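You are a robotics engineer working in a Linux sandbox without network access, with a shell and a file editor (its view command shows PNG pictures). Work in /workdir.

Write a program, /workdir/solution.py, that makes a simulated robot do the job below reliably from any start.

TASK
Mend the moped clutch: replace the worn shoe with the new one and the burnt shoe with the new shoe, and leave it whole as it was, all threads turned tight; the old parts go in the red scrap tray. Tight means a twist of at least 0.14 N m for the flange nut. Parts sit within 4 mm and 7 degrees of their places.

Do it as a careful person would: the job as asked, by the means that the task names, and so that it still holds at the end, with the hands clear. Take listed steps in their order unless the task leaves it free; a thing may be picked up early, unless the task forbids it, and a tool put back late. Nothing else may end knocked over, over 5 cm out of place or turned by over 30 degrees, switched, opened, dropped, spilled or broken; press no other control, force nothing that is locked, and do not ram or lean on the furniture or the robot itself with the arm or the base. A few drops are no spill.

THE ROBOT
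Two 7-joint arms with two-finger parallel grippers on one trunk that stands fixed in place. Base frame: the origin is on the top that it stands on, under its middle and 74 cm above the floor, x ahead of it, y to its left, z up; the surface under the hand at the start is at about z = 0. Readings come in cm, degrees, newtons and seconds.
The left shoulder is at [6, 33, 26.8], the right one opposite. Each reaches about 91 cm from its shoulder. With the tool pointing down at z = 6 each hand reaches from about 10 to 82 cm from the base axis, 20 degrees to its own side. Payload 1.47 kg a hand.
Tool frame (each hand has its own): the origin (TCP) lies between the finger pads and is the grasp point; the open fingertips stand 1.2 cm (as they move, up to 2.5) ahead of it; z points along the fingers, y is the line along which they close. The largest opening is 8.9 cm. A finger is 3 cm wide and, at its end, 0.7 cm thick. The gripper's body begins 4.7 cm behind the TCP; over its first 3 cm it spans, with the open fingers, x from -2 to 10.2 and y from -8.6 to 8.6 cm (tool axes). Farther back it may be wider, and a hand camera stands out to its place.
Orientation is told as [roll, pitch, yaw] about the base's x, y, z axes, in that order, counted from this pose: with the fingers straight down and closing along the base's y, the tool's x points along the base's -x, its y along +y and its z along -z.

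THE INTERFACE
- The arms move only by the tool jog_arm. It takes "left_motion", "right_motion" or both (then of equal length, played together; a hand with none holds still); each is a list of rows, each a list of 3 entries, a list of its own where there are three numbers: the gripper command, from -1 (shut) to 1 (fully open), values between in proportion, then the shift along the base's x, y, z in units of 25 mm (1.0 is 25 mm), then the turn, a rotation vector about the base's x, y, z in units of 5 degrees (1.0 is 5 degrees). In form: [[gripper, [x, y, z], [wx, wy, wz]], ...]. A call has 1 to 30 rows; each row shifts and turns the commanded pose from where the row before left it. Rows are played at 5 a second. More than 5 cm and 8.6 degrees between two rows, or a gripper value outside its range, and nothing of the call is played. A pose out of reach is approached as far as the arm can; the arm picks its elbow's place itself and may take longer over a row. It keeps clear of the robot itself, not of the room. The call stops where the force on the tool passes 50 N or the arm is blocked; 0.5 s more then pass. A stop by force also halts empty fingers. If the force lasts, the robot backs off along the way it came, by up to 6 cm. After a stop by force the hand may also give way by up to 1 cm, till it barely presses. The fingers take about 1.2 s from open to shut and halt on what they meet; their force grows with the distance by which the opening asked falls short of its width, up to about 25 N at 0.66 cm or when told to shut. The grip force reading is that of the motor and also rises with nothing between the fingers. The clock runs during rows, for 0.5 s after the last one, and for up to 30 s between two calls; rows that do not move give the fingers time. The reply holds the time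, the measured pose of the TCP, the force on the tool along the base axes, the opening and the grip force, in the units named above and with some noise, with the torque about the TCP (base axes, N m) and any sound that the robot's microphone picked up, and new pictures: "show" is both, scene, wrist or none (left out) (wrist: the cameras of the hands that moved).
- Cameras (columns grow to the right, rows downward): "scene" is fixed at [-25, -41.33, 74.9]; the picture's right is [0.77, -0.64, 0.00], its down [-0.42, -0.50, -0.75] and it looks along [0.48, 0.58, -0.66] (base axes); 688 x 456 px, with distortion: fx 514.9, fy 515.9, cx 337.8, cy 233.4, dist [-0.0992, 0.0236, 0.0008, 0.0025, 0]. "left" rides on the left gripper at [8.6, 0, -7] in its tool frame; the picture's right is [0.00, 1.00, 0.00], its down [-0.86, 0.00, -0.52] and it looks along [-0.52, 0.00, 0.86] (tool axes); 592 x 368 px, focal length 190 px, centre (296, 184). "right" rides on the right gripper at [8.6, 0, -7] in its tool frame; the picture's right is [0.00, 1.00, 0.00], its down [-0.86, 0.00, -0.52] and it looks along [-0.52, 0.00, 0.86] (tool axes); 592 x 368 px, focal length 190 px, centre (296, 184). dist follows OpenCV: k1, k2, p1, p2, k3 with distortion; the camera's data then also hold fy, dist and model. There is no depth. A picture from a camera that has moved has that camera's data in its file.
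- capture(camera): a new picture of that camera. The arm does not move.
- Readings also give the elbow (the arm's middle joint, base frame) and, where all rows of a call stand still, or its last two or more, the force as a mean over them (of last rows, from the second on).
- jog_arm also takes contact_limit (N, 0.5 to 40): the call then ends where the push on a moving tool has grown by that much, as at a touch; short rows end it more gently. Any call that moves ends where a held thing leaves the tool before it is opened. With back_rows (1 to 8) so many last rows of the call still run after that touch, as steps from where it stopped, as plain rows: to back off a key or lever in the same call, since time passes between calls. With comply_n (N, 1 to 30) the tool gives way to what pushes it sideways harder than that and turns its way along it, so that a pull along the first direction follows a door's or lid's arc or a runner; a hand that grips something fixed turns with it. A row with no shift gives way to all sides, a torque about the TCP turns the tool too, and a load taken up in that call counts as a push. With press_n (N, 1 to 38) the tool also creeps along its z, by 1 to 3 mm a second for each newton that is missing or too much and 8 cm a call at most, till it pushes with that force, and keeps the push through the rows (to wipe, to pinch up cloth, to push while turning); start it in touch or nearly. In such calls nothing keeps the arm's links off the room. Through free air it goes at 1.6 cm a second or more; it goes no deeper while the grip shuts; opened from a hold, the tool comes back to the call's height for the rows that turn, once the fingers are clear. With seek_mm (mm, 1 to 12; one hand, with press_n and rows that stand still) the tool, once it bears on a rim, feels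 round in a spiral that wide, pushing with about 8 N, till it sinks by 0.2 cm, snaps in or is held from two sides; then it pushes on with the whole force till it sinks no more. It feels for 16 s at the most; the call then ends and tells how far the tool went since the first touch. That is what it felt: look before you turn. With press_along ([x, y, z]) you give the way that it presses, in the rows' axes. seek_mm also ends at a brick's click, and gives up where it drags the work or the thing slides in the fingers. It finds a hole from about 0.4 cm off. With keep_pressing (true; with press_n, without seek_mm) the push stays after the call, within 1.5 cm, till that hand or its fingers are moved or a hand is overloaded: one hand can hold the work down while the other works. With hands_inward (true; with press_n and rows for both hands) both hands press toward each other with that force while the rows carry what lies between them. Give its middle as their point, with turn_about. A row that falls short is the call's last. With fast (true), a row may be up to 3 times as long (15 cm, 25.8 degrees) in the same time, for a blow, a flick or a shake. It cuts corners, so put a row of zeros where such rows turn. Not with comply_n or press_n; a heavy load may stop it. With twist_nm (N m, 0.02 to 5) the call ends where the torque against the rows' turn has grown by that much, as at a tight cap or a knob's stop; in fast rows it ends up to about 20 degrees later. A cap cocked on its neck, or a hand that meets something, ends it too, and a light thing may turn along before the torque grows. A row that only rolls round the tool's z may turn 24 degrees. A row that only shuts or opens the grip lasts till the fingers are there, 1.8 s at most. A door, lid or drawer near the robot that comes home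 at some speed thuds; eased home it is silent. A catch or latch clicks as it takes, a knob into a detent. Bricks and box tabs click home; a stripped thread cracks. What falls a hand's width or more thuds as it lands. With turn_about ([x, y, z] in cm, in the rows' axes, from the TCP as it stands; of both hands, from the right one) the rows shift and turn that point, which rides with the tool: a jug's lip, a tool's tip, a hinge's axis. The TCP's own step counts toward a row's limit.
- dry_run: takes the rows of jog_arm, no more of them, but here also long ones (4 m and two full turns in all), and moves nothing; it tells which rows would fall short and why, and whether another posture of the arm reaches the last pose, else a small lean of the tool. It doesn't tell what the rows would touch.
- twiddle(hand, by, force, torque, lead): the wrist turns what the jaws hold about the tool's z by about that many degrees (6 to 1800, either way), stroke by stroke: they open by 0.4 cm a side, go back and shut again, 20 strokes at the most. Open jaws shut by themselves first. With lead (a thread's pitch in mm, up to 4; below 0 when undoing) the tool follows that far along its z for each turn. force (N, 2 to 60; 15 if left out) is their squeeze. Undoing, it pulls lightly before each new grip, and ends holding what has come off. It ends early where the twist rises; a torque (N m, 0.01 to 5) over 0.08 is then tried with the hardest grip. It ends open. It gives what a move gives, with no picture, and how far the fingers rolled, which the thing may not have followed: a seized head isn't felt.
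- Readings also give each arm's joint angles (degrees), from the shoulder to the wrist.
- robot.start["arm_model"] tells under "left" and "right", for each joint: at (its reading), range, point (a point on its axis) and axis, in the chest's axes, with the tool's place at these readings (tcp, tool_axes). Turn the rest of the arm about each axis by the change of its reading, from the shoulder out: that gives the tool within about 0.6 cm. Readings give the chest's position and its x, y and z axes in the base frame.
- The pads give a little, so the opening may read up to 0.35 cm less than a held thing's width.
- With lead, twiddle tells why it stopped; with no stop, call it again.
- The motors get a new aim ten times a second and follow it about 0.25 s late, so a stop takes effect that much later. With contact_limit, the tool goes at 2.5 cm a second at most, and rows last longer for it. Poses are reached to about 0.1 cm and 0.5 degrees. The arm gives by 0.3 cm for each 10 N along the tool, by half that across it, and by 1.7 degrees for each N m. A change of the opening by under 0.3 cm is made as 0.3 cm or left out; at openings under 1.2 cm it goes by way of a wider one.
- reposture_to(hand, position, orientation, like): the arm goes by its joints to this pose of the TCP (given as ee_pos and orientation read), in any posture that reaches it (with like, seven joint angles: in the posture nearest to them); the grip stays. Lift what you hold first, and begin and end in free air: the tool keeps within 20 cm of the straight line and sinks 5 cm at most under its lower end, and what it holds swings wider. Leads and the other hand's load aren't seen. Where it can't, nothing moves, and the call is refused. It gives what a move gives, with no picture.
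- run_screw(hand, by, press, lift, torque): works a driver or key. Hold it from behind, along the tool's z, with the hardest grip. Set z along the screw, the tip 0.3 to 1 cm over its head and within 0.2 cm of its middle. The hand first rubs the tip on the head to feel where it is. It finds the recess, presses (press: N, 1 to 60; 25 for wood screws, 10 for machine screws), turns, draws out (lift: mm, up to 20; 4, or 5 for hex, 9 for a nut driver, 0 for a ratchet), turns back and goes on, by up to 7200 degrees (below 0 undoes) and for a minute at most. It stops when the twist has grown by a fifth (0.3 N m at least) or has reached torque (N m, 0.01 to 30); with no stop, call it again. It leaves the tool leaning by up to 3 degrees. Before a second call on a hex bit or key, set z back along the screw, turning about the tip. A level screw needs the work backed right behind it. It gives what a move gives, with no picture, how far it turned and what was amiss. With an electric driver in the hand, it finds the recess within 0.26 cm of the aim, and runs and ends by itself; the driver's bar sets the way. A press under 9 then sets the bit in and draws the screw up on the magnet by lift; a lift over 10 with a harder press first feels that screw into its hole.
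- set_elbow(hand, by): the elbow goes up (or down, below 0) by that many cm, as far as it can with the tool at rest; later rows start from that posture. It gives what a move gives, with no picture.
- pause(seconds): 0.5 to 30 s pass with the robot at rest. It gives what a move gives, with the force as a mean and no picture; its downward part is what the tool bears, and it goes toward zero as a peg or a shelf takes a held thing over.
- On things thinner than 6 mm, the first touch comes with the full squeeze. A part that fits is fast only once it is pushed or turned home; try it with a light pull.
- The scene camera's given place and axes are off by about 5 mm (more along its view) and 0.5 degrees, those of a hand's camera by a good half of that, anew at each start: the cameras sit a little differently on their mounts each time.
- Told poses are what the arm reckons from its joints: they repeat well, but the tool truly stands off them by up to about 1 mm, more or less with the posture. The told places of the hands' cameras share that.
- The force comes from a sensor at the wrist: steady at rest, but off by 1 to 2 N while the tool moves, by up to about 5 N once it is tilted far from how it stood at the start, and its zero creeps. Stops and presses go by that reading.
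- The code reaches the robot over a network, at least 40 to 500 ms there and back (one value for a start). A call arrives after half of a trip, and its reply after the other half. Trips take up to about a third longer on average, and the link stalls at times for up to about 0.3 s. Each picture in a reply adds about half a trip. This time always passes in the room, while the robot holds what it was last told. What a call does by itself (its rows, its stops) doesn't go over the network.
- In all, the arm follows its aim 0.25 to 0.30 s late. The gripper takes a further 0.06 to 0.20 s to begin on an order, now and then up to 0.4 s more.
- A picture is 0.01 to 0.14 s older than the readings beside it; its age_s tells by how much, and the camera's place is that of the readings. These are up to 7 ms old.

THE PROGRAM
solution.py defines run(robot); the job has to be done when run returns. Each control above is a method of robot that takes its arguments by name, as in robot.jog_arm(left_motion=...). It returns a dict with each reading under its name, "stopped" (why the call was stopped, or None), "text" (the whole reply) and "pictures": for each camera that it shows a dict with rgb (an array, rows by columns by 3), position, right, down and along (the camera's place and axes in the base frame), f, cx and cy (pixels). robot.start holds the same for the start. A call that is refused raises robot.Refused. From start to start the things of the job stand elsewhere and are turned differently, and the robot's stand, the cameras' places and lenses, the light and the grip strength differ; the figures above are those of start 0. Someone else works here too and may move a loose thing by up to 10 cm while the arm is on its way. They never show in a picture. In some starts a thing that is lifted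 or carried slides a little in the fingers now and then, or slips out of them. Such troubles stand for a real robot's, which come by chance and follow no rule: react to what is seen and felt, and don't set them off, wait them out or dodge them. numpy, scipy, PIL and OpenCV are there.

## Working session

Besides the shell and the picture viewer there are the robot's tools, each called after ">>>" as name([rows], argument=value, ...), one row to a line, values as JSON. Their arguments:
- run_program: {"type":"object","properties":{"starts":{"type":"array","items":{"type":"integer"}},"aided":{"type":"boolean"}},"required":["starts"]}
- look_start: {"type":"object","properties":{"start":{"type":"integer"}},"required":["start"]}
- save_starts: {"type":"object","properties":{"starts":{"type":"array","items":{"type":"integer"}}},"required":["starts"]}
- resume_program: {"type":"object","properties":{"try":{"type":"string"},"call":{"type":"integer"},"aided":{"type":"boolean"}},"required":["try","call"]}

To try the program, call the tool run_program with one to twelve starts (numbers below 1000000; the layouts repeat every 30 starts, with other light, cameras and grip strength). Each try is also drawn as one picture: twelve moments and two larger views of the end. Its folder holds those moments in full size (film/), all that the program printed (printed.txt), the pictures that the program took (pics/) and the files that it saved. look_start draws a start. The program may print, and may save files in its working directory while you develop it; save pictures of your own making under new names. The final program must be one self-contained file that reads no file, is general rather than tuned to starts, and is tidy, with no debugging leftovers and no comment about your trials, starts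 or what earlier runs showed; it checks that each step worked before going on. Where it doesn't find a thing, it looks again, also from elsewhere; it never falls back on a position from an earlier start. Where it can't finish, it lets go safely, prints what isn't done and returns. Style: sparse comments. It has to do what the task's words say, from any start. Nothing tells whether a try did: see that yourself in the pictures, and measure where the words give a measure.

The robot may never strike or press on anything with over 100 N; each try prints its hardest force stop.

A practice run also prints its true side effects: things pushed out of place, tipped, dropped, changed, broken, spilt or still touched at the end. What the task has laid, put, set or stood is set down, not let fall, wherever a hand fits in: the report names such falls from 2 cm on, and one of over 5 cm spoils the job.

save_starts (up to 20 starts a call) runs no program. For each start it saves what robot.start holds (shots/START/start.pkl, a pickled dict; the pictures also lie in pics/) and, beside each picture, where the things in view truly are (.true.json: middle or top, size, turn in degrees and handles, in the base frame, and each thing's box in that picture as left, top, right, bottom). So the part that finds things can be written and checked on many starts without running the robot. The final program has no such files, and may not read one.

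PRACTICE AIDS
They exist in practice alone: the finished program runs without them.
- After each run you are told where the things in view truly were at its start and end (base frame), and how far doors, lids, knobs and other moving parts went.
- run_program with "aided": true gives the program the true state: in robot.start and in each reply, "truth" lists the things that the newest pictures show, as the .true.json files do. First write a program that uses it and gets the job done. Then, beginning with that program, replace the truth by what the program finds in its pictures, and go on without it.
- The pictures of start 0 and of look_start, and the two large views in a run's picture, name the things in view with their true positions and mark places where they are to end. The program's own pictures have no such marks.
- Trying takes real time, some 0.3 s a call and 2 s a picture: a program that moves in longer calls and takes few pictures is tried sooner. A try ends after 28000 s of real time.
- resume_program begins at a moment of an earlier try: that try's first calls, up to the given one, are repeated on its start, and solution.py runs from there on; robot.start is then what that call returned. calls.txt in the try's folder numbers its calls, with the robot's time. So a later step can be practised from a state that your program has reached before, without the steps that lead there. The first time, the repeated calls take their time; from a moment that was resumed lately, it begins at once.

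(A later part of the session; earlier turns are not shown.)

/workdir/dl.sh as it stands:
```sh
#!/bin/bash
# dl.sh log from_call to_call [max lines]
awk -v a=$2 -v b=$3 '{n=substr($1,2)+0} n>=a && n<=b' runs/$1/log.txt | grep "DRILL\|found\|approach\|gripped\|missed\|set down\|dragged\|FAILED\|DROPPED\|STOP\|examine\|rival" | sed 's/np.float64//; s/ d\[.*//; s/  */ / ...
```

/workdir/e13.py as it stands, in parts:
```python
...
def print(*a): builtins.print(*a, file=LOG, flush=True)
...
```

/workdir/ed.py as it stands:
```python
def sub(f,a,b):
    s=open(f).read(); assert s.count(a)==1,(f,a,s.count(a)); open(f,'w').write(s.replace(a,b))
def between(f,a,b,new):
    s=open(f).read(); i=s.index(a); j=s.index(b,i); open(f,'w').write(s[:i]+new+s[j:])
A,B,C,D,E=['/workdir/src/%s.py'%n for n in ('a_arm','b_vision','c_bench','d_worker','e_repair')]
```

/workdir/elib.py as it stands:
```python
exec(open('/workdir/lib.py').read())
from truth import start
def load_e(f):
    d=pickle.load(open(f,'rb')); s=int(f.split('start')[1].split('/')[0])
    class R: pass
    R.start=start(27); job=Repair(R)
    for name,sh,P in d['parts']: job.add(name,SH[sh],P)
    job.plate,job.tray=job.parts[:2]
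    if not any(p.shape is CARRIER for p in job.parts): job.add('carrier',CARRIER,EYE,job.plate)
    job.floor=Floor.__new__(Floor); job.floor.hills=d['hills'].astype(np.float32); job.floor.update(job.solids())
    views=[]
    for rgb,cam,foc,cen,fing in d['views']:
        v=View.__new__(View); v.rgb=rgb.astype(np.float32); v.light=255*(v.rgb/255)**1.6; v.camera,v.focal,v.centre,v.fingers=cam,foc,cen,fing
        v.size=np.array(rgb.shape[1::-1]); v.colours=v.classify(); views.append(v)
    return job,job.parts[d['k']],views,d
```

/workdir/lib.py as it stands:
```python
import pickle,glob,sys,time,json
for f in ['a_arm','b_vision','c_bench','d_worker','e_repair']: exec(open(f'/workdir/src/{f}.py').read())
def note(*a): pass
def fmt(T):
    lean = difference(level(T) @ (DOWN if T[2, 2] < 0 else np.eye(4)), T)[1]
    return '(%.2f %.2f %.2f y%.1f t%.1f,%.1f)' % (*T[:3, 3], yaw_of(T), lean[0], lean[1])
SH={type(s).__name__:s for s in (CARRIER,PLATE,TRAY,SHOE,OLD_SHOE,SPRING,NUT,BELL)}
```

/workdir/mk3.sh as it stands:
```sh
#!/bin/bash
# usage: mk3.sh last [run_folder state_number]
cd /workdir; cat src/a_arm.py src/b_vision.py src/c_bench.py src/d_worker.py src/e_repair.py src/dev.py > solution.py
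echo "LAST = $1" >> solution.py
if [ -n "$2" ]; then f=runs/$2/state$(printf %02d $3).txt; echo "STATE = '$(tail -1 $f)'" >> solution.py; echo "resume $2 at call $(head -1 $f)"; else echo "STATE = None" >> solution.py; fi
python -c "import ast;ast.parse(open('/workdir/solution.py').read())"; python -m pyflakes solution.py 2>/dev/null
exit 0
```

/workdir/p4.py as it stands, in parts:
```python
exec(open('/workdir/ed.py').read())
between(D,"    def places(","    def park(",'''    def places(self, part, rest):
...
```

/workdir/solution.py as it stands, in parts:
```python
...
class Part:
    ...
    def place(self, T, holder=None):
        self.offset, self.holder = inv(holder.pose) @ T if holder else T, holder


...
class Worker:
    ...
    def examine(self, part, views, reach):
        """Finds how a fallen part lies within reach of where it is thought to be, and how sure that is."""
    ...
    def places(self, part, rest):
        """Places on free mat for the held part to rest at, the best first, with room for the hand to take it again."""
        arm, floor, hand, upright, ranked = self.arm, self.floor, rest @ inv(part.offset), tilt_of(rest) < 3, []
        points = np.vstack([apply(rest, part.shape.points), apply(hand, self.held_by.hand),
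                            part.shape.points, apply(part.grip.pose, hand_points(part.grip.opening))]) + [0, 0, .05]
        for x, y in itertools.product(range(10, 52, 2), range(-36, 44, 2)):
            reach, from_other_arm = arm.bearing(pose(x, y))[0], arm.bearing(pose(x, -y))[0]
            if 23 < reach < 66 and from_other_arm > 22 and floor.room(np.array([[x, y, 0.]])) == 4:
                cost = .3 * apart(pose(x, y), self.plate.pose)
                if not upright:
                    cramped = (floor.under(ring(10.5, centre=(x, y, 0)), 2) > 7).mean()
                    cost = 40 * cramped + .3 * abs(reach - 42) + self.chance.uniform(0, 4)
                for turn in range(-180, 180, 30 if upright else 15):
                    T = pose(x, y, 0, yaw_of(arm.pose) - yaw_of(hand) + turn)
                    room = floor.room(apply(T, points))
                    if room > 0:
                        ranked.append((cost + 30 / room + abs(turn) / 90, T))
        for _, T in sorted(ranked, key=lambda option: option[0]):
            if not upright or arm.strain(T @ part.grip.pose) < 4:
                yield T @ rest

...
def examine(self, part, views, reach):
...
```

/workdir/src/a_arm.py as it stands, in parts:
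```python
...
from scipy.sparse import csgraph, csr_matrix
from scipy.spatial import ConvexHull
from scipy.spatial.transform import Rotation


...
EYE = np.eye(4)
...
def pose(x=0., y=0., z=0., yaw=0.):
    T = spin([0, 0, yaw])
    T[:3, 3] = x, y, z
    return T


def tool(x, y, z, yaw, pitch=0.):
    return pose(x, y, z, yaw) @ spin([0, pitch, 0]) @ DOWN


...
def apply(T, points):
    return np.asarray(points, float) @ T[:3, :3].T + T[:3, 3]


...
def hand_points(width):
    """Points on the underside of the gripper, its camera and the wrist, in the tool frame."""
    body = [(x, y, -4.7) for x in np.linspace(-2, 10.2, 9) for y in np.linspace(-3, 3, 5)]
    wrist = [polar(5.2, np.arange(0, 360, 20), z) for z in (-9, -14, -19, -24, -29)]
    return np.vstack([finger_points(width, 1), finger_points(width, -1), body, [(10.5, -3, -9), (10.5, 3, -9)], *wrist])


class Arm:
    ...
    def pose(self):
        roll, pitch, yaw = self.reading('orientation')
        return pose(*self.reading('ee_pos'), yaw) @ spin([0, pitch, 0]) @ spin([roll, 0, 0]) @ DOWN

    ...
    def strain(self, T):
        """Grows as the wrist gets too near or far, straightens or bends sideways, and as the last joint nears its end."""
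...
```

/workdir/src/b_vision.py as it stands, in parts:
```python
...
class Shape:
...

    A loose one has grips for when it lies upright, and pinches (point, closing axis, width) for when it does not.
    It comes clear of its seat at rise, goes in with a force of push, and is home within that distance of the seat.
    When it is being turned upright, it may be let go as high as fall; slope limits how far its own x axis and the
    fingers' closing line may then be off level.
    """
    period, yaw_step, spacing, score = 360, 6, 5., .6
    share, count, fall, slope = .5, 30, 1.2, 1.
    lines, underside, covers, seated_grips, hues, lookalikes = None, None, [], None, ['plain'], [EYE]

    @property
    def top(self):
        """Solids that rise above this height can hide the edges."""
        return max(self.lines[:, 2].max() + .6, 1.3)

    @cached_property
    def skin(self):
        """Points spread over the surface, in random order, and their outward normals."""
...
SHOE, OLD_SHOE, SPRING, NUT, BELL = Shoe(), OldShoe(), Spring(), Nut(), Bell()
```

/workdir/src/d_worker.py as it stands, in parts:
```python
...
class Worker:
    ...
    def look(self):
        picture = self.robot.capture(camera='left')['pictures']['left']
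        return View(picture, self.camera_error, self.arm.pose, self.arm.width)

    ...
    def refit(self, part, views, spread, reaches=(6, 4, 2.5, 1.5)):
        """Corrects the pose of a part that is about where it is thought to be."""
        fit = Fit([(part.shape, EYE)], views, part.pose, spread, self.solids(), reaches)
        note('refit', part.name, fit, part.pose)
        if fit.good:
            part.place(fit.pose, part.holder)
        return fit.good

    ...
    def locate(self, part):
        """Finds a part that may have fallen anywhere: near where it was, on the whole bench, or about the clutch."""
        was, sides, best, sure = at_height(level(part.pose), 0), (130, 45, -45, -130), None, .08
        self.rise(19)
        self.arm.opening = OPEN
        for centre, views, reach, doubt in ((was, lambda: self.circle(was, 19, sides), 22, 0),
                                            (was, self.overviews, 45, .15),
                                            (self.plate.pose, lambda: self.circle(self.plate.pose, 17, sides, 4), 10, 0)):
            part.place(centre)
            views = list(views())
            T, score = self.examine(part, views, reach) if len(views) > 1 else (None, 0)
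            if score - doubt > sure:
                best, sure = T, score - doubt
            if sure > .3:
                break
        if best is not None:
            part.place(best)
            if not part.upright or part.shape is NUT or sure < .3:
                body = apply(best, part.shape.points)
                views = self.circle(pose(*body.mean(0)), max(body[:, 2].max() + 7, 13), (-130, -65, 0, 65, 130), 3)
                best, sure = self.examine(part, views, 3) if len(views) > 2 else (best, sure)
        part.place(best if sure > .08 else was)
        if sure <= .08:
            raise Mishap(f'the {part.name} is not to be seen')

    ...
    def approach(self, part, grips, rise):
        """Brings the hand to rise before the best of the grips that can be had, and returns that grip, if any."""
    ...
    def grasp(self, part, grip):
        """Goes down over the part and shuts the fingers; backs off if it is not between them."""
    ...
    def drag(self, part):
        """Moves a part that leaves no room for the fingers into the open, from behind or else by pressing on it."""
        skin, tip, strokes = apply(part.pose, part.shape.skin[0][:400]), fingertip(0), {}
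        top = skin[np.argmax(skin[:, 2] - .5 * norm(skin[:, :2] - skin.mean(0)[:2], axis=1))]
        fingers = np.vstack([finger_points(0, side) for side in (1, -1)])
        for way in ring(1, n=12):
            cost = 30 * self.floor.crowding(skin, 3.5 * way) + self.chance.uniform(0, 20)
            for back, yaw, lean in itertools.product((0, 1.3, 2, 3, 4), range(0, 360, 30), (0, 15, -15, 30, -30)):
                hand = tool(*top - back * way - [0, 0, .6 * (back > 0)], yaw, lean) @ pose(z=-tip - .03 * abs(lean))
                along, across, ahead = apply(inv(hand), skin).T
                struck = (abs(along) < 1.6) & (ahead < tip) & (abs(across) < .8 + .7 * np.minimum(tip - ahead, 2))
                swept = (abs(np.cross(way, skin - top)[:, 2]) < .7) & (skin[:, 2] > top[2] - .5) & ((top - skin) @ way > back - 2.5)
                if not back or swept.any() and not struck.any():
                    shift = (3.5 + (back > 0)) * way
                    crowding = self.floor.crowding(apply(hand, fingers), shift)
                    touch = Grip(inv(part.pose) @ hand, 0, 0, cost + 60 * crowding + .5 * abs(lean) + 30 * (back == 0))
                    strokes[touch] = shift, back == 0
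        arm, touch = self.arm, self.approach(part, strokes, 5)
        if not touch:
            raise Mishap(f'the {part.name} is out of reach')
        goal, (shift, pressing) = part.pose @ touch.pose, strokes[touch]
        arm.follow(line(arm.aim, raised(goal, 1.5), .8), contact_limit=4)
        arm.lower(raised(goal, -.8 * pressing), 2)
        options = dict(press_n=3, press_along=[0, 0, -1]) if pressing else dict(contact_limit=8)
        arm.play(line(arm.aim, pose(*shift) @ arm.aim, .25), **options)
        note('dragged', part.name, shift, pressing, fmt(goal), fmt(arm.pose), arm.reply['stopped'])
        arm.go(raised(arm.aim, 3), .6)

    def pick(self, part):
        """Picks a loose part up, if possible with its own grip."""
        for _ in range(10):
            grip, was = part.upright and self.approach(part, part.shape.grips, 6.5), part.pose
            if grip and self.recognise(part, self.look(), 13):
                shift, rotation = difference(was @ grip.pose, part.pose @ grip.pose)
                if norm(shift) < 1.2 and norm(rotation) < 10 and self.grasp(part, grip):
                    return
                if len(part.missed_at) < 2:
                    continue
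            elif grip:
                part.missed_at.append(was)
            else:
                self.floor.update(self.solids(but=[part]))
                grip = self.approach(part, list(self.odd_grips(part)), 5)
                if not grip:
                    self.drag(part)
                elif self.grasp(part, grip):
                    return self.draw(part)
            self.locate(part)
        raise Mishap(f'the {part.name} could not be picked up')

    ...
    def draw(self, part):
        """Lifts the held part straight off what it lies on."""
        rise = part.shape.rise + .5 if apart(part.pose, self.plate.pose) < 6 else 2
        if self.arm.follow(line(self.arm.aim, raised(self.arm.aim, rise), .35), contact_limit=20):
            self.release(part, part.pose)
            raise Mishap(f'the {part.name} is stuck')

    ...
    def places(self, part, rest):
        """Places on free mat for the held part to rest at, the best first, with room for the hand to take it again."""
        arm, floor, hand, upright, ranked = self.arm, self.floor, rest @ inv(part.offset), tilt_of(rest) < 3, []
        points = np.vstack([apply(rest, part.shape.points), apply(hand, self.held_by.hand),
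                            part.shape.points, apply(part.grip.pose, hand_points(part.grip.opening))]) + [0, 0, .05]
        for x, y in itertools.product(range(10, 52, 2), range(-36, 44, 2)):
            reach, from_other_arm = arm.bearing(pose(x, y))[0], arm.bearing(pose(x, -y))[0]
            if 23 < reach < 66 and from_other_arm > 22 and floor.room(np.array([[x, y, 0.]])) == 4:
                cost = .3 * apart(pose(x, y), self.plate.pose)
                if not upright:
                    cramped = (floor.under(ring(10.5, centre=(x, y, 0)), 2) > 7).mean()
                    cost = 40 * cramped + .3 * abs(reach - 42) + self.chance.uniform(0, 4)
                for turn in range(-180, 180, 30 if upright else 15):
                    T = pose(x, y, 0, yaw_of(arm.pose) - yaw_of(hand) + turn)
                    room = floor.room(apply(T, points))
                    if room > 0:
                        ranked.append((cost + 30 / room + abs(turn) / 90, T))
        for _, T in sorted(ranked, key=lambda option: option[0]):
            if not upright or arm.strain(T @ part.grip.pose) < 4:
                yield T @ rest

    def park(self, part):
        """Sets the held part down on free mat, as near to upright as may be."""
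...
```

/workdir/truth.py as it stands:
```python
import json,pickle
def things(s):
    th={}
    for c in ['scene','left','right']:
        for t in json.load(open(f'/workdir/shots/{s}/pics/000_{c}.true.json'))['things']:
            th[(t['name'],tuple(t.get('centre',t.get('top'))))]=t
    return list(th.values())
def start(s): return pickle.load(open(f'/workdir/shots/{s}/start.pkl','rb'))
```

>>> run_program(starts=[2,4,8,9,13,16], aided=true)

```text
start 2: the program ran to its end; ended at 1482 s after 784 calls; force stops 0; side effects: none; picture: runs/039_start2/film.png
truly, at the start (base frame, cm): new shoe middle [30.5, 12.8, 1.4], turned -3.0 degrees; new shoe middle [32.7, -0.1, 1.4], turned 47.0 degrees; blue shoe spring middle [19.7, 5.7, 5.9], turned 175.0 degrees; clutch bell middle [19.5, 3.0, 6.1], turned -90.0 degrees; flange nut middle [19.5, 3.0, 9.3], turned -90.0 degrees; worn shoe middle [21.4, 2.8, 4.9], turned -90.0 degrees; burnt shoe middle [17.6, 3.2, 4.9], turned 90.0 degrees; red scrap tray top [20.5, -16.5, 0.4], turned -90.0 degrees; clutch leaflet middle [51.1, 3.1, 13.3], turned -93.0 degrees; red plug cap middle [31.4, 43.8, 3.4], turned -90.0 degrees; red scrap tray middle [20.5, -16.5, 1.3], turned -90.0 degrees; long head nut middle [26.0, 40.6, 2.1], turned -90.0 degrees; long head nut middle [26.0, 45.0, 2.1], turned -90.0 degrees; new spark plug middle [31.4, 51.6, 4.7], turned -90.0 degrees; long head nut middle [26.0, 49.4, 2.1], turned -90.0 degrees; wooden peg board middle [23.8, 47.2, 1.2], turned -90.0 degrees
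truly, at the end (base frame, cm): new shoe middle [30.5, 12.9, 1.4], turned -2.0 degrees; new shoe middle [32.7, -0.1, 1.4], turned 47.0 degrees; blue shoe spring middle [28.0, 22.0, 0.5], turned 154.0 degrees; blue shoe spring middle [19.2, 0.4, 5.9], turned 175.0 degrees; clutch bell middle [36.0, 29.8, 2.5], turned -120.0 degrees; flange nut middle [21.9, 16.0, 0.7], turned 175.0 degrees; worn shoe middle [21.4, 2.9, 4.9], turned -90.0 degrees; burnt shoe middle [17.5, 3.3, 4.9], turned 89.0 degrees; red scrap tray top [20.5, -16.5, 0.4], turned -90.0 degrees; long head nut middle [26.0, 40.6, 2.1], turned -90.0 degrees; thick washer middle [20.8, 40.6, 2.1], turned -90.0 degrees; red plug cap middle [31.4, 43.8, 3.4], turned -90.0 degrees; hollow dowel middle [15.6, 40.6, 1.6], turned -90.0 degrees; long head nut middle [26.0, 45.0, 2.1], turned -90.0 degrees; thick washer middle [20.8, 45.0, 2.1], turned -90.0 degrees; hollow dowel middle [15.6, 45.0, 1.6], turned -90.0 degrees

start 4: the program ran to its end; ended at 1491 s after 779 calls; force stops 0; side effects: none; picture: runs/039_start4/film.png
truly, at the start (base frame, cm): new shoe middle [34.9, 8.2, 1.4], turned -37.0 degrees; new shoe middle [16.3, 25.6, 1.4], turned -87.0 degrees; blue shoe spring middle [24.7, 10.7, 5.9], turned 175.0 degrees; blue shoe spring middle [24.3, 5.3, 5.9], turned 175.0 degrees; clutch bell middle [24.5, 8.0, 6.1], turned -90.0 degrees; flange nut middle [24.5, 8.0, 9.3], turned -90.0 degrees; worn shoe middle [26.4, 7.8, 4.9], turned -90.0 degrees; burnt shoe middle [22.5, 8.2, 4.9], turned 90.0 degrees; red scrap tray top [25.5, -11.5, 0.4], turned -90.0 degrees; clutch leaflet middle [55.4, -1.2, 13.3], turned -89.0 degrees; red scrap tray middle [25.5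, -11.5, 1.3], turned -90.0 degrees; red plug cap middle [36.4, 48.8, 3.4], turned -90.0 degrees; long head nut middle [31.0, 45.6, 2.1], turned -90.0 degrees; thick washer middle [25.8, 45.6, 2.1], turned -90.0 degrees; long head nut middle [31.0, 50.0, 2.1], turned -90.0 degrees; hollow dowel middle [20.6, 45.6, 1.6], turned -90.0 degrees
truly, at the end (base frame, cm): new shoe middle [34.8, 8.4, 1.4], turned -37.0 degrees; new shoe middle [16.3, 25.6, 1.4], turned -87.0 degrees; blue shoe spring middle [12.0, 10.0, 0.5], turned 44.0 degrees; blue shoe spring middle [24.2, 5.4, 5.9], turned 175.0 degrees; clutch bell middle [38.0, 28.0, 2.5], turned -90.0 degrees; flange nut middle [28.0, 21.9, 0.7], turned -90.0 degrees; worn shoe middle [26.4, 7.9, 4.9], turned -89.0 degrees; burnt shoe middle [22.5, 8.3, 4.9], turned 89.0 degrees; red scrap tray top [25.5, -11.5, 0.4], turned -90.0 degrees; red scrap tray middle [25.5, -11.5, 1.3], turned -90.0 degrees; hollow dowel middle [20.6, 45.6, 1.6], turned -90.0 degrees; thick washer middle [25.8, 45.6, 2.1], turned -90.0 degrees; long head nut middle [31.0, 45.6, 2.1], turned -90.0 degrees; hollow dowel middle [20.6, 50.0, 1.6], turned -90.0 degrees; thick washer middle [25.8, 50.0, 2.1], turned -90.0 degrees; clutch leaflet middle [55.4, -1.2, 13.3], turned -89.0 degrees

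start 8: the program ran to its end; ended at 2108 s after 1046 calls; force stops 0; side effects: none; picture: runs/039_start8/film.png
truly, at the start (base frame, cm): new shoe middle [13.1, 16.8, 1.4], turned -123.0 degrees; new shoe middle [29.5, 15.7, 1.4], turned -57.0 degrees; blue shoe spring middle [29.7, -4.3, 5.9], turned 175.0 degrees; clutch bell middle [29.5, -7.0, 6.1], turned -90.0 degrees; flange nut middle [29.5, -7.0, 9.3], turned -90.0 degrees; worn shoe middle [31.4, -7.2, 4.9], turned -90.0 degrees; burnt shoe middle [27.6, -6.8, 4.9], turned 90.0 degrees; red scrap tray top [30.5, -26.5, 0.4], turned -90.0 degrees; red plug cap middle [41.4, 33.8, 3.4], turned -90.0 degrees; long head nut middle [36.0, 30.6, 2.1], turned -90.0 degrees; clutch leaflet middle [60.9, -8.3, 13.3], turned -88.0 degrees; thick washer middle [30.8, 30.6, 2.1], turned -90.0 degrees; red scrap tray middle [30.5, -26.5, 1.3], turned -90.0 degrees; long head nut middle [36.0, 35.0, 2.1], turned -90.0 degrees; thick washer middle [30.8, 35.0, 2.1], turned -90.0 degrees; hollow dowel middle [25.6, 30.6, 1.6], turned -90.0 degrees
truly, at the end (base frame, cm): new shoe middle [13.1, 16.8, 1.4], turned -123.0 degrees; new shoe middle [28.4, 18.1, 1.4], turned -63.0 degrees; blue shoe spring middle [26.3, 14.0, 0.5], turned 67.0 degrees; blue shoe spring middle [29.3, -9.7, 5.9], turned 175.0 degrees; clutch bell middle [40.0, 8.0, 2.5], turned -91.0 degrees; flange nut middle [15.9, -4.0, 0.7], turned -119.0 degrees; worn shoe middle [31.4, -7.2, 4.9], turned -90.0 degrees; burnt shoe middle [27.6, -6.8, 4.9], turned 90.0 degrees; red scrap tray top [30.5, -26.5, 0.4], turned -90.0 degrees; red scrap tray middle [30.5, -26.5, 1.3], turned -90.0 degrees; clutch leaflet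 middle [60.9, -8.3, 13.3], turned -88.0 degrees; hollow dowel middle [25.6, 30.6, 1.6], turned -90.0 degrees

start 9: the program ran to its end; ended at 1640 s after 811 calls; force stops 0; side effects: none; picture: runs/039_start9/film.png
truly, at the start (base frame, cm): new shoe middle [38.4, 9.4, 1.4], turned 171.0 degrees; new shoe middle [9.8, 17.0, 1.4], turned -138.0 degrees; blue shoe spring middle [24.7, 10.7, 5.9], turned 175.0 degrees; blue shoe spring middle [24.3, 5.3, 5.9], turned 175.0 degrees; clutch bell middle [24.5, 8.0, 6.1], turned -90.0 degrees; flange nut middle [24.5, 8.0, 9.3], turned -90.0 degrees; worn shoe middle [26.4, 7.8, 4.9], turned -90.0 degrees; burnt shoe middle [22.5, 8.2, 4.9], turned 90.0 degrees; red scrap tray top [25.5, -11.5, 0.4], turned -90.0 degrees; clutch leaflet middle [56.1, -0.6, 13.3], turned -94.0 degrees; long head nut middle [31.0, 45.6, 2.1], turned -90.0 degrees; red plug cap middle [36.4, 48.8, 3.4], turned -90.0 degrees; thick washer middle [25.8, 45.6, 2.1], turned -90.0 degrees; long head nut middle [31.0, 50.0, 2.1], turned -90.0 degrees; hollow dowel middle [20.6, 45.6, 1.6], turned -90.0 degrees; thick washer middle [25.8, 50.0, 2.1], turned -90.0 degrees
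truly, at the end (base frame, cm): new shoe middle [38.4, 9.4, 1.4], turned 171.0 degrees; new shoe middle [9.8, 17.0, 1.4], turned -138.0 degrees; blue shoe spring middle [14.0, 7.9, 0.5], turned 54.0 degrees; blue shoe spring middle [24.3, 5.3, 5.9], turned 175.0 degrees; clutch bell middle [44.4, 30.0, 2.5], turned -20.0 degrees; flange nut middle [28.0, 22.0, 0.7], turned -46.0 degrees; worn shoe middle [26.4, 7.8, 4.9], turned -89.0 degrees; burnt shoe middle [22.5, 8.2, 4.9], turned 90.0 degrees; red scrap tray top [25.5, -11.5, 0.4], turned -90.0 degrees; red scrap tray middle [25.5, -11.5, 1.3], turned -90.0 degrees; hollow dowel middle [20.6, 45.6, 1.6], turned -90.0 degrees; thick washer middle [25.8, 45.6, 2.1], turned -90.0 degrees; clutch leaflet middle [56.1, -0.6, 13.3], turned -94.0 degrees; long head nut middle [31.0, 45.6, 2.1], turned -90.0 degrees; hollow dowel middle [20.6, 50.0, 1.6], turned -90.0 degrees

start 13: the program ran to its end; ended at 1588 s after 799 calls; force stops 0; side effects: none; picture: runs/039_start13/film.png
truly, at the start (base frame, cm): new shoe middle [34.2, 25.7, 1.4], turned 74.0 degrees; blue shoe spring middle [24.7, 10.7, 5.9], turned 175.0 degrees; clutch bell middle [24.5, 8.0, 6.1], turned -90.0 degrees; flange nut middle [24.5, 8.0, 9.3], turned -90.0 degrees; worn shoe middle [26.4, 7.8, 4.9], turned -90.0 degrees; burnt shoe middle [22.6, 8.2, 4.9], turned 90.0 degrees; red scrap tray top [25.5, -11.5, 0.4], turned -90.0 degrees; clutch leaflet middle [51.1, 4.0, 13.3], turned -92.0 degrees; long head nut middle [31.0, 45.6, 2.1], turned -90.0 degrees; red plug cap middle [36.4, 48.8, 3.4], turned -90.0 degrees; thick washer middle [25.8, 45.6, 2.1], turned -90.0 degrees; long head nut middle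 [31.0, 50.0, 2.1], turned -90.0 degrees; hollow dowel middle [20.6, 45.6, 1.6], turned -90.0 degrees; thick washer middle [25.8, 50.0, 2.1], turned -90.0 degrees; new spark plug middle [36.4, 56.6, 4.7], turned -90.0 degrees; long head nut middle [31.0, 54.4, 2.1], turned -90.0 degrees
truly, at the end (base frame, cm): new shoe middle [10.0, 20.9, 1.4], turned -73.0 degrees; new shoe middle [34.2, 25.7, 1.4], turned 74.0 degrees; blue shoe spring middle [26.1, 19.9, 0.5], turned -9.0 degrees; blue shoe spring middle [24.3, 5.3, 5.9], turned 175.0 degrees; clutch bell middle [28.0, -28.1, 2.5], turned -93.0 degrees; flange nut middle [14.0, 10.0, 0.7], turned 30.0 degrees; worn shoe middle [26.4, 7.8, 4.9], turned -89.0 degrees; burnt shoe middle [22.6, 8.1, 4.9], turned 92.0 degrees; red scrap tray top [25.5, -11.5, 0.4], turned -90.0 degrees; thick washer middle [25.8, 45.6, 2.1], turned -90.0 degrees; long head nut middle [31.0, 45.6, 2.1], turned -90.0 degrees; hollow dowel middle [20.6, 45.6, 1.6], turned -90.0 degrees; clutch leaflet middle [51.1, 4.0, 13.3], turned -92.0 degrees; red plug cap middle [36.4, 48.8, 3.4], turned -90.0 degrees; thick washer middle [25.8, 50.0, 2.1], turned -90.0 degrees; long head nut middle [31.0, 50.0, 2.1], turned -90.0 degrees

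start 16: the program ran to its end; ended at 1346 s after 725 calls; force stops 0; side effects: none; picture: runs/039_start16/film.png
truly, at the start (base frame, cm): new shoe middle [25.0, 24.2, 1.4], turned -125.0 degrees; new shoe middle [27.9, 11.6, 1.4], turned -41.0 degrees; blue shoe spring middle [24.7, 0.7, 5.9], turned 175.0 degrees; clutch bell middle [24.5, -2.0, 6.1], turned -90.0 degrees; flange nut middle [24.5, -2.0, 9.3], turned -90.0 degrees; worn shoe middle [26.4, -2.2, 4.9], turned -90.0 degrees; burnt shoe middle [22.6, -1.8, 4.9], turned 90.0 degrees; red scrap tray top [25.5, -21.5, 0.4], turned -90.0 degrees; clutch leaflet middle [54.9, -2.0, 13.3], turned -89.0 degrees; red scrap tray middle [25.5, -21.5, 1.3], turned -90.0 degrees; long head nut middle [31.0, 35.6, 2.1], turned -90.0 degrees; red plug cap middle [36.4, 38.8, 3.4], turned -90.0 degrees; thick washer middle [25.8, 35.6, 2.1], turned -90.0 degrees; long head nut middle [31.0, 40.0, 2.1], turned -90.0 degrees; hollow dowel middle [20.6, 35.6, 1.6], turned -90.0 degrees; thick washer middle [25.8, 40.0, 2.1], turned -90.0 degrees
truly, at the end (base frame, cm): new shoe middle [25.0, 24.2, 1.4], turned -125.0 degrees; new shoe middle [27.9, 11.6, 1.4], turned -41.0 degrees; blue shoe spring middle [37.9, 4.0, 0.5], turned 83.0 degrees; blue shoe spring middle [24.3, -4.7, 5.9], turned 175.0 degrees; clutch bell middle [38.1, 24.1, 2.5], turned -120.0 degrees; flange nut middle [38.0, -6.0, 0.7], turned -61.0 degrees; worn shoe middle [26.4, -2.2, 4.9], turned -90.0 degrees; burnt shoe middle [22.6, -1.8, 4.9], turned 90.0 degrees; red scrap tray top [25.5, -21.5, 0.4], turned -90.0 degrees; clutch leaflet middle [54.9, -2.0, 13.3], turned -89.0 degrees; red scrap tray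 middle [25.5, -21.5, 1.3], turned -90.0 degrees; long head nut middle [31.0, 35.6, 2.1], turned -90.0 degrees; thick washer middle [25.8, 35.6, 2.1], turned -90.0 degrees; red plug cap middle [36.4, 38.8, 3.4], turned -90.0 degrees; hollow dowel middle [20.6, 35.6, 1.6], turned -90.0 degrees; long head nut middle [31.0, 40.0, 2.1], turned -90.0 degrees
```

```bash
cd /workdir; grep "RESULT\|FAILED\|GIVEN\|MISHAP" runs/039_start*/log.txt | sed 's/runs.039_start//; s/.log.txt//' | cut -c1-130; grep -c "lag" runs/039_start*/log.txt
```

```text
13:[405 858] RESULT spring (135, 0.9) ok ([25.6, 19.2, 0.5], 148.0, 0) 379
13:[799 1588] RESULT spring (0, 0.0) ok ([26.1, 19.9, 0.5], -9.0, 0) 82
16:[123 376] RESULT spring (0, 0.0) ok ([16.1, 12.0, 0.5], -125.0, 0) 42
16:[213 529] RESULT spring (90, 0.5) ok ([17.9, 12.0, 0.5], 135.0, 0) 132
16:[300 669] RESULT spring (90, 0.5) ok ([36.0, 2.1, 0.5], 59.0, 0) 122
16:[491 957] RESULT spring (180, 1.0) ok ([36.0, 2.1, 0.5], -121.0, 0) 263
16:[725 1346] RESULT spring (90, 0.5) ok ([37.9, 4.0, 0.5], 83.0, 0) 369
2:[300 634] RESULT nut (1, 0.6) ok ([21.9, 16.0, 0.7], 175.0, 0) 314
2:[394 793] RESULT spring (90, 0.5) ok ([28.0, 21.9, 0.5], -175.0, 0) 134
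2:[520 1028] RESULT spring (180, 1.0) ok ([28.4, 21.8, 0.5], 165.0, 180) 216
2:[784 1482] RESULT spring (90, 0.5) ok ([28.0, 22.0, 0.5], 154.0, 0) 436
4:[475 945] MISHAP Mishap('the spring does not come to lie upright')
4:[779 1490] RESULT spring (66, 0.4) ok ([12.0, 10.0, 0.5], 44.0, 0) 1185
8:[115 367] RESULT spring (0, 0.0) ok ([42.0, -8.0, 0.5], 89.0, 0) 54
8:[166 462] RESULT spring (0, 0.0) ok ([16.0, -11.9, 0.5], 9.0, 0) 74
8:[595 1270] MISHAP Mishap('the spring could not be picked up')
8:[1041 2093] MISHAP Mishap('the spring could not be picked up')
8:[1041 2093] FAILED Mishap('the spring could not be picked up') [('persist', 1673), ('drop', 1811), ('fetch', 1310), ('pick', 128
8:[1041 2093] RESULT spring Mishap('the spring could not be picked up')
9:[277 642] RESULT spring (135, 0.9) ok ([14.0, 7.9, 0.5], -59.0, 0) 221
9:[319 721] RESULT spring (0, 0.0) ok ([30.0, 33.9, 0.5], 48.0, 0) 57
9:[430 918] RESULT nut (95, 1.1) ok ([27.9, 21.9, 0.7], -159.0, 0) 173
9:[471 998] RESULT spring (0, 0.0) ok ([11.9, 7.9, 0.5], 28.0, 0) 56
9:[533 1121] RESULT spring (0, 0.0) ok ([30.1, 33.9, 0.5], -157.0, 0) 98
9:[631 1312] RESULT nut (95, 1.1) ok ([28.0, 22.0, 0.7], -46.0, 0) 164
9:[811 1639] RESULT spring (180, 1.0) ok ([14.0, 7.9, 0.5], 54.0, 0) 306
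runs/039_start13/log.txt:0
runs/039_start16/log.txt:0
runs/039_start2/log.txt:0
runs/039_start4/log.txt:3
runs/039_start8/log.txt:0
runs/039_start9/log.txt:0
```

```bash
cd /workdir; ./dl.sh 039_start8 150 330 22; echo; ./dl.sh 039_start2 470 525 10; echo;  ./dl.sh 039_start13 405 800 80 | grep -v "gripped" | awk '/found/{l=$0; next} {if(l) print l; l=""; print}' | cut -c1-125 | head -14
```

```text
[152 440] gripped spring 1.03 0.04 [0.2 0. 0.3]
[156 449] set down spring -0.01 (15.92 -12.03 -0.00 y-170.8 t-0.0,-0.2) (14.06 -12.34 2.75 y-170.9 t-0.3,-0.6)
[168 466] approach spring 3.87 2 1.04 (17.80 -11.73 2.72 y9.1 t0.0,0.0)
[172 475] gripped spring 1.03 -0.06 [0.2 0.2 0.6]
[174 482] STOP stopped in row 29 (left hand): the held thing left the tool; the comma [20.01, 4.0, 8.64] 0.0
[174 482] DROPPED spring (22.74 4.83 7.09 y-9.5 t35.4,-22.4) 0.0
[188 501] found spring 1.15 [28.16 13.38 0.52] yaw 77 tilt 180 TRUE ([28.2, 13.4, 0.5], 76.0, 180)
[203 523] found spring 1.11 [28.16 13.37 0.52] yaw -104 tilt 180 TRUE ([28.2, 13.4, 0.5], 76.0, 180)
[206 541] approach spring 95.14 740 0 (26.64 12.58 3.96 y30.0 t15.0,-26.0)
[209 550] dragged spring [-3.5 0. 0. ] True (26.64 12.58 3.96 y30.0 t15.0,-26.0) (23.10 12.64 2.87 y30.0 t14.9,-26.0) None
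[223 574] found spring 1.17 [28.18 13.37 0.52] yaw -104 tilt 180 TRUE ([28.2, 13.4, 0.5], 76.0, 180)
[238 596] found spring 1.11 [28.27 13.35 0.52] yaw -104 tilt 180 TRUE ([28.2, 13.4, 0.5], 76.0, 180)
[240 610] approach spring 95.11 683 0 (27.83 14.06 3.87 y120.0 t-13.0,-7.5)
[243 619] dragged spring [-3.5 0. 0. ] True (27.83 14.06 3.87 y120.0 t-13.0,-7.5) (24.41 13.97 2.77 y120.1 t-13.1,-7.8) None
[257 640] found spring 1.18 [28.17 13.36 0.52] yaw -104 tilt 180 TRUE ([28.2, 13.4, 0.5], 76.0, 180)
[276 666] found spring 1.11 [28.26 13.34 0.52] yaw -104 tilt 180 TRUE ([28.2, 13.4, 0.5], 76.0, 180)
[282 684] approach spring 98.34 683 0 (27.82 14.05 3.87 y120.0 t-13.0,-7.5)
[285 694] dragged spring [-3.03 -1.75 0. ] True (27.82 14.05 3.87 y120.0 t-13.0,-7.5) (24.76 12.18 2.78 y119.9 t-13.0,-7.5) None
[299 716] found spring 1.18 [28.29 13.25 0.52] yaw -103 tilt 180 TRUE ([28.2, 13.3, 0.5], 77.0, 180)
[318 742] found spring 1.12 [28.25 13.26 0.52] yaw -103 tilt 180 TRUE ([28.2, 13.3, 0.5], 77.0, 180)
[324 762] approach spring 97.22 662 0 (27.81 13.97 3.87 y120.0 t-13.0,-7.5)
[327 771] dragged spring [-3.03 -1.75 0. ] True (27.81 13.97 3.87 y120.0 t-13.0,-7.5) (24.96 12.14 2.75 y120.0 t-13.0,-7.4) None

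[471 920] found spring 1.17 [35.31 -5.02 0.52] yaw 73 tilt 180 TRUE ([35.3, -5.2, 0.5], -107.0, 180)
[474 936] approach spring 99.58 80 6.05 (35.08 -4.95 2.76 y-17.1 t4.4,14.3)
[477 944] missed spring 0.0 0.07
[493 969] found spring 1.19 [ 33.4 -14.5 0.52] yaw 74 tilt 0 TRUE ([33.3, -14.6, 0.5], -106.0, 180)
[495 978] approach spring 31.21 1 1.04 (33.91 -12.67 2.72 y74.3 t0.0,0.0)
[499 986] gripped spring 1.09 -0.03 [-0.4 0.5 0.1]
[503 995] set down spring -0.0 (38.01 -24.04 -0.00 y-15.3 t0.0,0.0) (39.88 -24.51 2.69 y-15.3 t-0.1,0.1)
[507 1004] approach spring 3.3 2 1.04 (36.18 -23.54 2.72 y164.7 t0.0,0.0)
[511 1012] gripped spring 1.09 -0.04 [0.1 0.5 0.4]
[515 1022] set down spring 0.05 (28.10 21.92 0.05 y-14.5 t-0.2,0.1) (26.27 22.39 2.73 y165.5 t-0.2,0.1)

[407 860] approach spring 26.22 2 1.04 (24.13 20.25 2.72 y147.8 t0.0,-0.0)
[415 879] set down spring 0.25 (42.00 35.98 0.25 y57.7 t-0.1,-0.1) (42.96 37.55 2.90 y57.6 t0.0,-0.1)
[419 888] approach spring 3.32 2 1.04 (40.98 34.38 2.72 y-122.4 t0.0,0.0)
[425 901] STOP stopped in row 20 (left hand): the held thing left the tool; the comma [32.12, 13.84, 6.54] 0.0
[425 901] DROPPED spring (33.85 14.54 3.82 y-18.6 t25.3,1.4) 0.0
[454 939] found spring 1.14 [32.81 15.77 0.52] yaw -5 tilt 135 TRUE ([32.7, 15.7, 0.5], -5.0, 135)
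[457 955] approach spring 117.36 51 1.04 (34.30 15.62 2.60 y-5.0 t0.0,-0.0)
[466 979] set down spring 0.09 (42.25 36.02 1.29 y-129.4 t15.4,57.8) (41.98 35.05 3.39 y-110.1 t-9.8,17.3)
[500 1022] found spring 1.16 [42.03 36.34 0.52] yaw -112 tilt 135 TRUE ([41.8, 36.3, 0.5], -112.0, 135)
[502 1031] approach spring 70.48 104 6.05 (41.17 36.68 2.61 y-21.5 t0.0,0.0)
[511 1051] set down spring -0.0 (30.01 37.72 0.49 y-6.5 t-69.8,8.1) (29.90 36.71 2.41 y-96.5 t64.6,-7.2)
[545 1098] found spring 1.07 [30.23 38.25 0.52] yaw -39 tilt 90 TRUE ([30.1, 38.2, 0.5], 172.0, 93)
[548 1114] approach spring 93.04 75 6.05 (30.34 39.05 2.31 y82.3 t0.0,0.0)
[556 1136] set down spring 0.04 (42.06 34.25 0.46 y157.1 t50.6,-21.1) (42.08 34.21 2.70 y-112.6 t-32.2,13.8)
```

```bash
cd /workdir; cat > p5.py <<'EOF'
exec(open('/workdir/ed.py').read())
sub(D,"if not part.upright or part.shape is NUT or sure < .3:","if not part.upright or part.shape in (NUT, SPRING) or sure < .3:")
sub(D,"hand = tool(*top - back * way - [0, 0, .6 * (back > 0)], yaw, lean) @ pose(z=-tip - .03 * abs(lean))",
      "hand = tool(*top - back * way - [0, 0, .6 * (back > 0)], yaw, lean) @ pose(1.3 * np.sign(lean), 0, -tip)")
sub(D,'''                if not grip:
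                    self.drag(part)
''','''                if not grip:
                    self.make_room(part)
''')
sub(D,'''    def pick(self, part):
''','''    def make_room(self, part):
        """Takes away a loose part that is in the way of the fingers, or else moves the part itself."""
        body = apply(part.pose, part.shape.points)
        for other in self.parts:
            if other is not part and other.upright and other.shape.grips:
                if cdist(body, apply(other.pose, other.shape.points)).min() < 2.5:
                    grip = self.approach(other, other.shape.grips, 6.5)
                    if grip and self.refit(other, [self.look()], (.4, .4, .03, 0, 0, 4)) and self.grasp(other, grip):
                        self.draw(other)
                        return self.park(other)
        self.drag(part)

    def pick(self, part):
''')
sub(A,"from scipy.spatial import ConvexHull\n","from scipy.spatial import ConvexHull\nfrom scipy.spatial.distance import cdist\n")
sub(B,"    lines, underside, covers, seated_grips, hues, lookalikes = None, None, [], None, ['plain'], [EYE]\n",
      "    lines, underside, covers, hues, lookalikes = None, None, [], ['plain'], [EYE]\n    grips, seated_grips = [], None\n")
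sub(D,'''        points = np.vstack([apply(rest, part.shape.points), apply(hand, self.held_by.hand),
                            part.shape.points, apply(part.grip.pose, hand_points(part.grip.opening))]) + [0, 0, .05]
''','''        own = part.grip or part.shape.grips[0]
        points = np.vstack([apply(rest, part.shape.points), apply(hand, self.held_by.hand),
                            part.shape.points, apply(own.pose, hand_points(own.opening))]) + [0, 0, .05]
''')
sub(D,"if not upright or arm.strain(T @ part.grip.pose) < 4:","if not upright or arm.strain(T @ own.pose) < 4:")
EOF
python p5.py; grep -B3 -A3 "lag" runs/039_start4/log.txt | cut -c1-150 | head -24; ./dl.sh 039_start4 60 480 120 | grep -v "gripped" | awk '/found/{l=$0; next} {if(l) print l; l=""; print}' | cut -c1-125 | head -30
```

```text
[183 461]    short:  11: the arm would meet the other arm; short by 0.7 cm and 3.0 degrees
[184 461]    path 10 
[185 465]    at (10.29 -10.14 19.06 y48.5 t-0.3,-0.0) [ 75.  -5.   9. 128.   1.  56. -48.]
[187 466]    lag 10.84 (10.27 -10.16 19.16 y48.4 t-0.2,0.1) [ 75.  -5.   9. 128.   1.  56. -48.]
[188 467]    lag 10.85 (10.27 -10.16 19.15 y48.4 t-0.2,0.1) [ 75.  -5.   9. 128.   1.  56. -48.]
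[189 468]    lag 10.85 (10.27 -10.16 19.15 y48.4 t-0.2,0.1) [ 76.  -5.   9. 128.   1.  56. -48.]
[190 470]    reposture [  25.   -5.    0.  128.    0.   56. -155.] [  69.  -29.  -37.  127.    3.  101. -140.] None
[214 495]    found spring 0.86 [ 9.36 -9.46  0.52] yaw -117 tilt 135 TRUE ([9.2, -9.5, 0.5], 62.0, 135)
[215 495]    path 1 
[64 260] set down bell -0.0 (38.00 27.99 -0.00 y0.1 t-0.2,-0.1) (37.99 28.01 5.99 y120.3 t-0.3,-0.1)
[68 266] approach spring 23.3 2 1.04 (22.94 10.98 8.09 y175.2 t0.0,0.0)
[77 284] set down spring -0.06 (11.99 9.93 -0.05 y-64.8 t-0.3,0.1) (11.21 11.65 2.58 y115.3 t0.0,0.1)
[81 288] approach spring 3.29 2 1.04 (11.19 11.65 2.72 y115.0 t0.0,0.0)
[87 302] ===== DRILL tumble spring
[117 340] found spring 0.89 [39.91 4.81 0.63] yaw 29 tilt 66 TRUE ([39.8, 4.6, 0.5], -149.0, 93)
[120 356] approach spring 109.19 10 1.04 (42.37 6.00 2.80 y31.1 t5.2,3.2)
[128 374] set down spring 0.01 (27.95 -27.80 0.43 y30.1 t39.9,24.5) (30.17 -26.34 2.90 y31.5 t-11.3,-6.9)
[158 415] found spring 1.09 [ 28.14 -28.12 0.52] yaw 34 tilt 90 TRUE ([28.1, -28.2, 0.5], -148.0, 93)
[160 426] approach spring 32.67 85 6.05 (28.56 -28.80 2.31 y121.8 t0.0,0.0)
[169 448] set down spring 0.08 (10.21 -10.11 0.42 y62.0 t-18.9,-35.2) (10.65 -10.29 2.54 y-28.4 t23.8,44.0)
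[228 516] found spring 1.21 [ 9.3 -9.42 0.52] yaw -118 tilt 135 TRUE ([9.2, -9.5, 0.5], 62.0, 135)
[230 524] approach spring 103.34 76 6.05 (8.94 -9.23 2.51 y151.9 t0.0,0.0)
[240 544] set down spring 0.08 (28.26 -27.96 0.86 y-73.5 t-21.9,72.0) (28.39 -27.92 2.59 y-163.0 t-8.8,28.5)
[270 581] found spring 1.17 [ 27.75 -28.01 0.52] yaw -72 tilt 135 TRUE ([27.6, -28.1, 0.5], 107.0, 135)
[272 595] approach spring 58.6 90 6.05 (26.87 -28.29 2.61 y17.6 t0.0,0.0)
[280 614] set down spring 0.04 (10.30 -9.92 0.53 y91.7 t2.8,-69.9) (11.33 -9.87 2.45 y2.5 t-2.8,64.9)
[312 651] found spring 1.1 [10.12 -9.84 0.52] yaw -106 tilt 90 TRUE ([10.0, -9.9, 0.5], 92.0, 93)
[314 664] approach spring 58.62 51 6.05 (9.83 -9.86 2.57 y2.9 t-0.8,15.0)
[323 686] set down spring 0.08 (43.95 38.17 0.41 y-176.9 t40.3,2.2) (43.90 39.22 2.26 y92.9 t-64.6,-3.2)
[353 729] found spring 1.12 [44.17 37.2 0.52] yaw 3 tilt 135 TRUE ([44.1, 37.0, 0.5], -177.0, 135)
[355 742] approach spring 73.99 87 6.05 (44.22 36.28 2.61 y93.0 t0.0,0.0)
[368 770] set down spring -0.01 (10.29 -9.93 0.49 y93.5 t3.8,-69.6) (11.30 -9.86 2.44 y3.0 t-3.4,65.0)
[396 805] found spring 1.22 [ 9.59 -10.02 0.52] yaw -85 tilt 135 TRUE ([9.5, -10.1, 0.5], 94.0, 135)
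[398 818] approach spring 75.23 55 6.05 (9.17 -10.05 2.86 y4.6 t-1.2,15.0)
[406 835] set down spring 0.02 (10.28 -9.93 0.54 y93.5 t6.2,-85.0) (11.33 -9.84 2.49 y4.7 t-5.3,64.8)
[434 868] found spring 1.09 [ 9.96 -9.95 0.52] yaw -65 tilt 90 TRUE ([9.8, -10.0, 0.5], 94.0, 93)
[436 880] approach spring 58.59 51 6.05 (9.66 -9.97 2.57 y3.4 t-0.9,15.0)
[445 902] set down spring 0.04 (43.97 38.24 0.37 y-176.6 t40.0,2.4) (43.93 39.42 2.25 y93.3 t-64.7,-3.7)
[475 945] found spring 1.12 [44.26 37.18 0.52] yaw 6 tilt 135 TRUE ([44.2, 37.0, 0.5], -174.0, 135)
```

```bash
cd /workdir; python - <<'EOF'
exec(open('/workdir/ed.py').read())
sub(D,"cost = 40 * cramped + .3 * abs(reach - 42) + self.chance.uniform(0, 4)","cost = 60 * cramped + .3 * abs(reach - 42) + self.chance.uniform(0, 8)")
EOF
cat > t19.py <<'EOF'
exec(open('/workdir/elib.py').read())
job,part,views,d=load_e('runs/039_start8/e203.pkl'); T,s=job.examine(part,views,d['reach']); part.place(T)
for o in job.parts:
    if o is not part and o.upright and o.shape.grips: print(o.name, cdist(apply(T,part.shape.points),apply(o.pose,o.shape.points)).min())
EOF
python t19.py; ./mk3.sh 99; echo "SLIP = (1,.15,10)" >> solution.py
```

```text
new shoe 11.571335742881415
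new shoe 0.5012472502763121
bell 6.6710116267162185
nut 17.304619945123946
```

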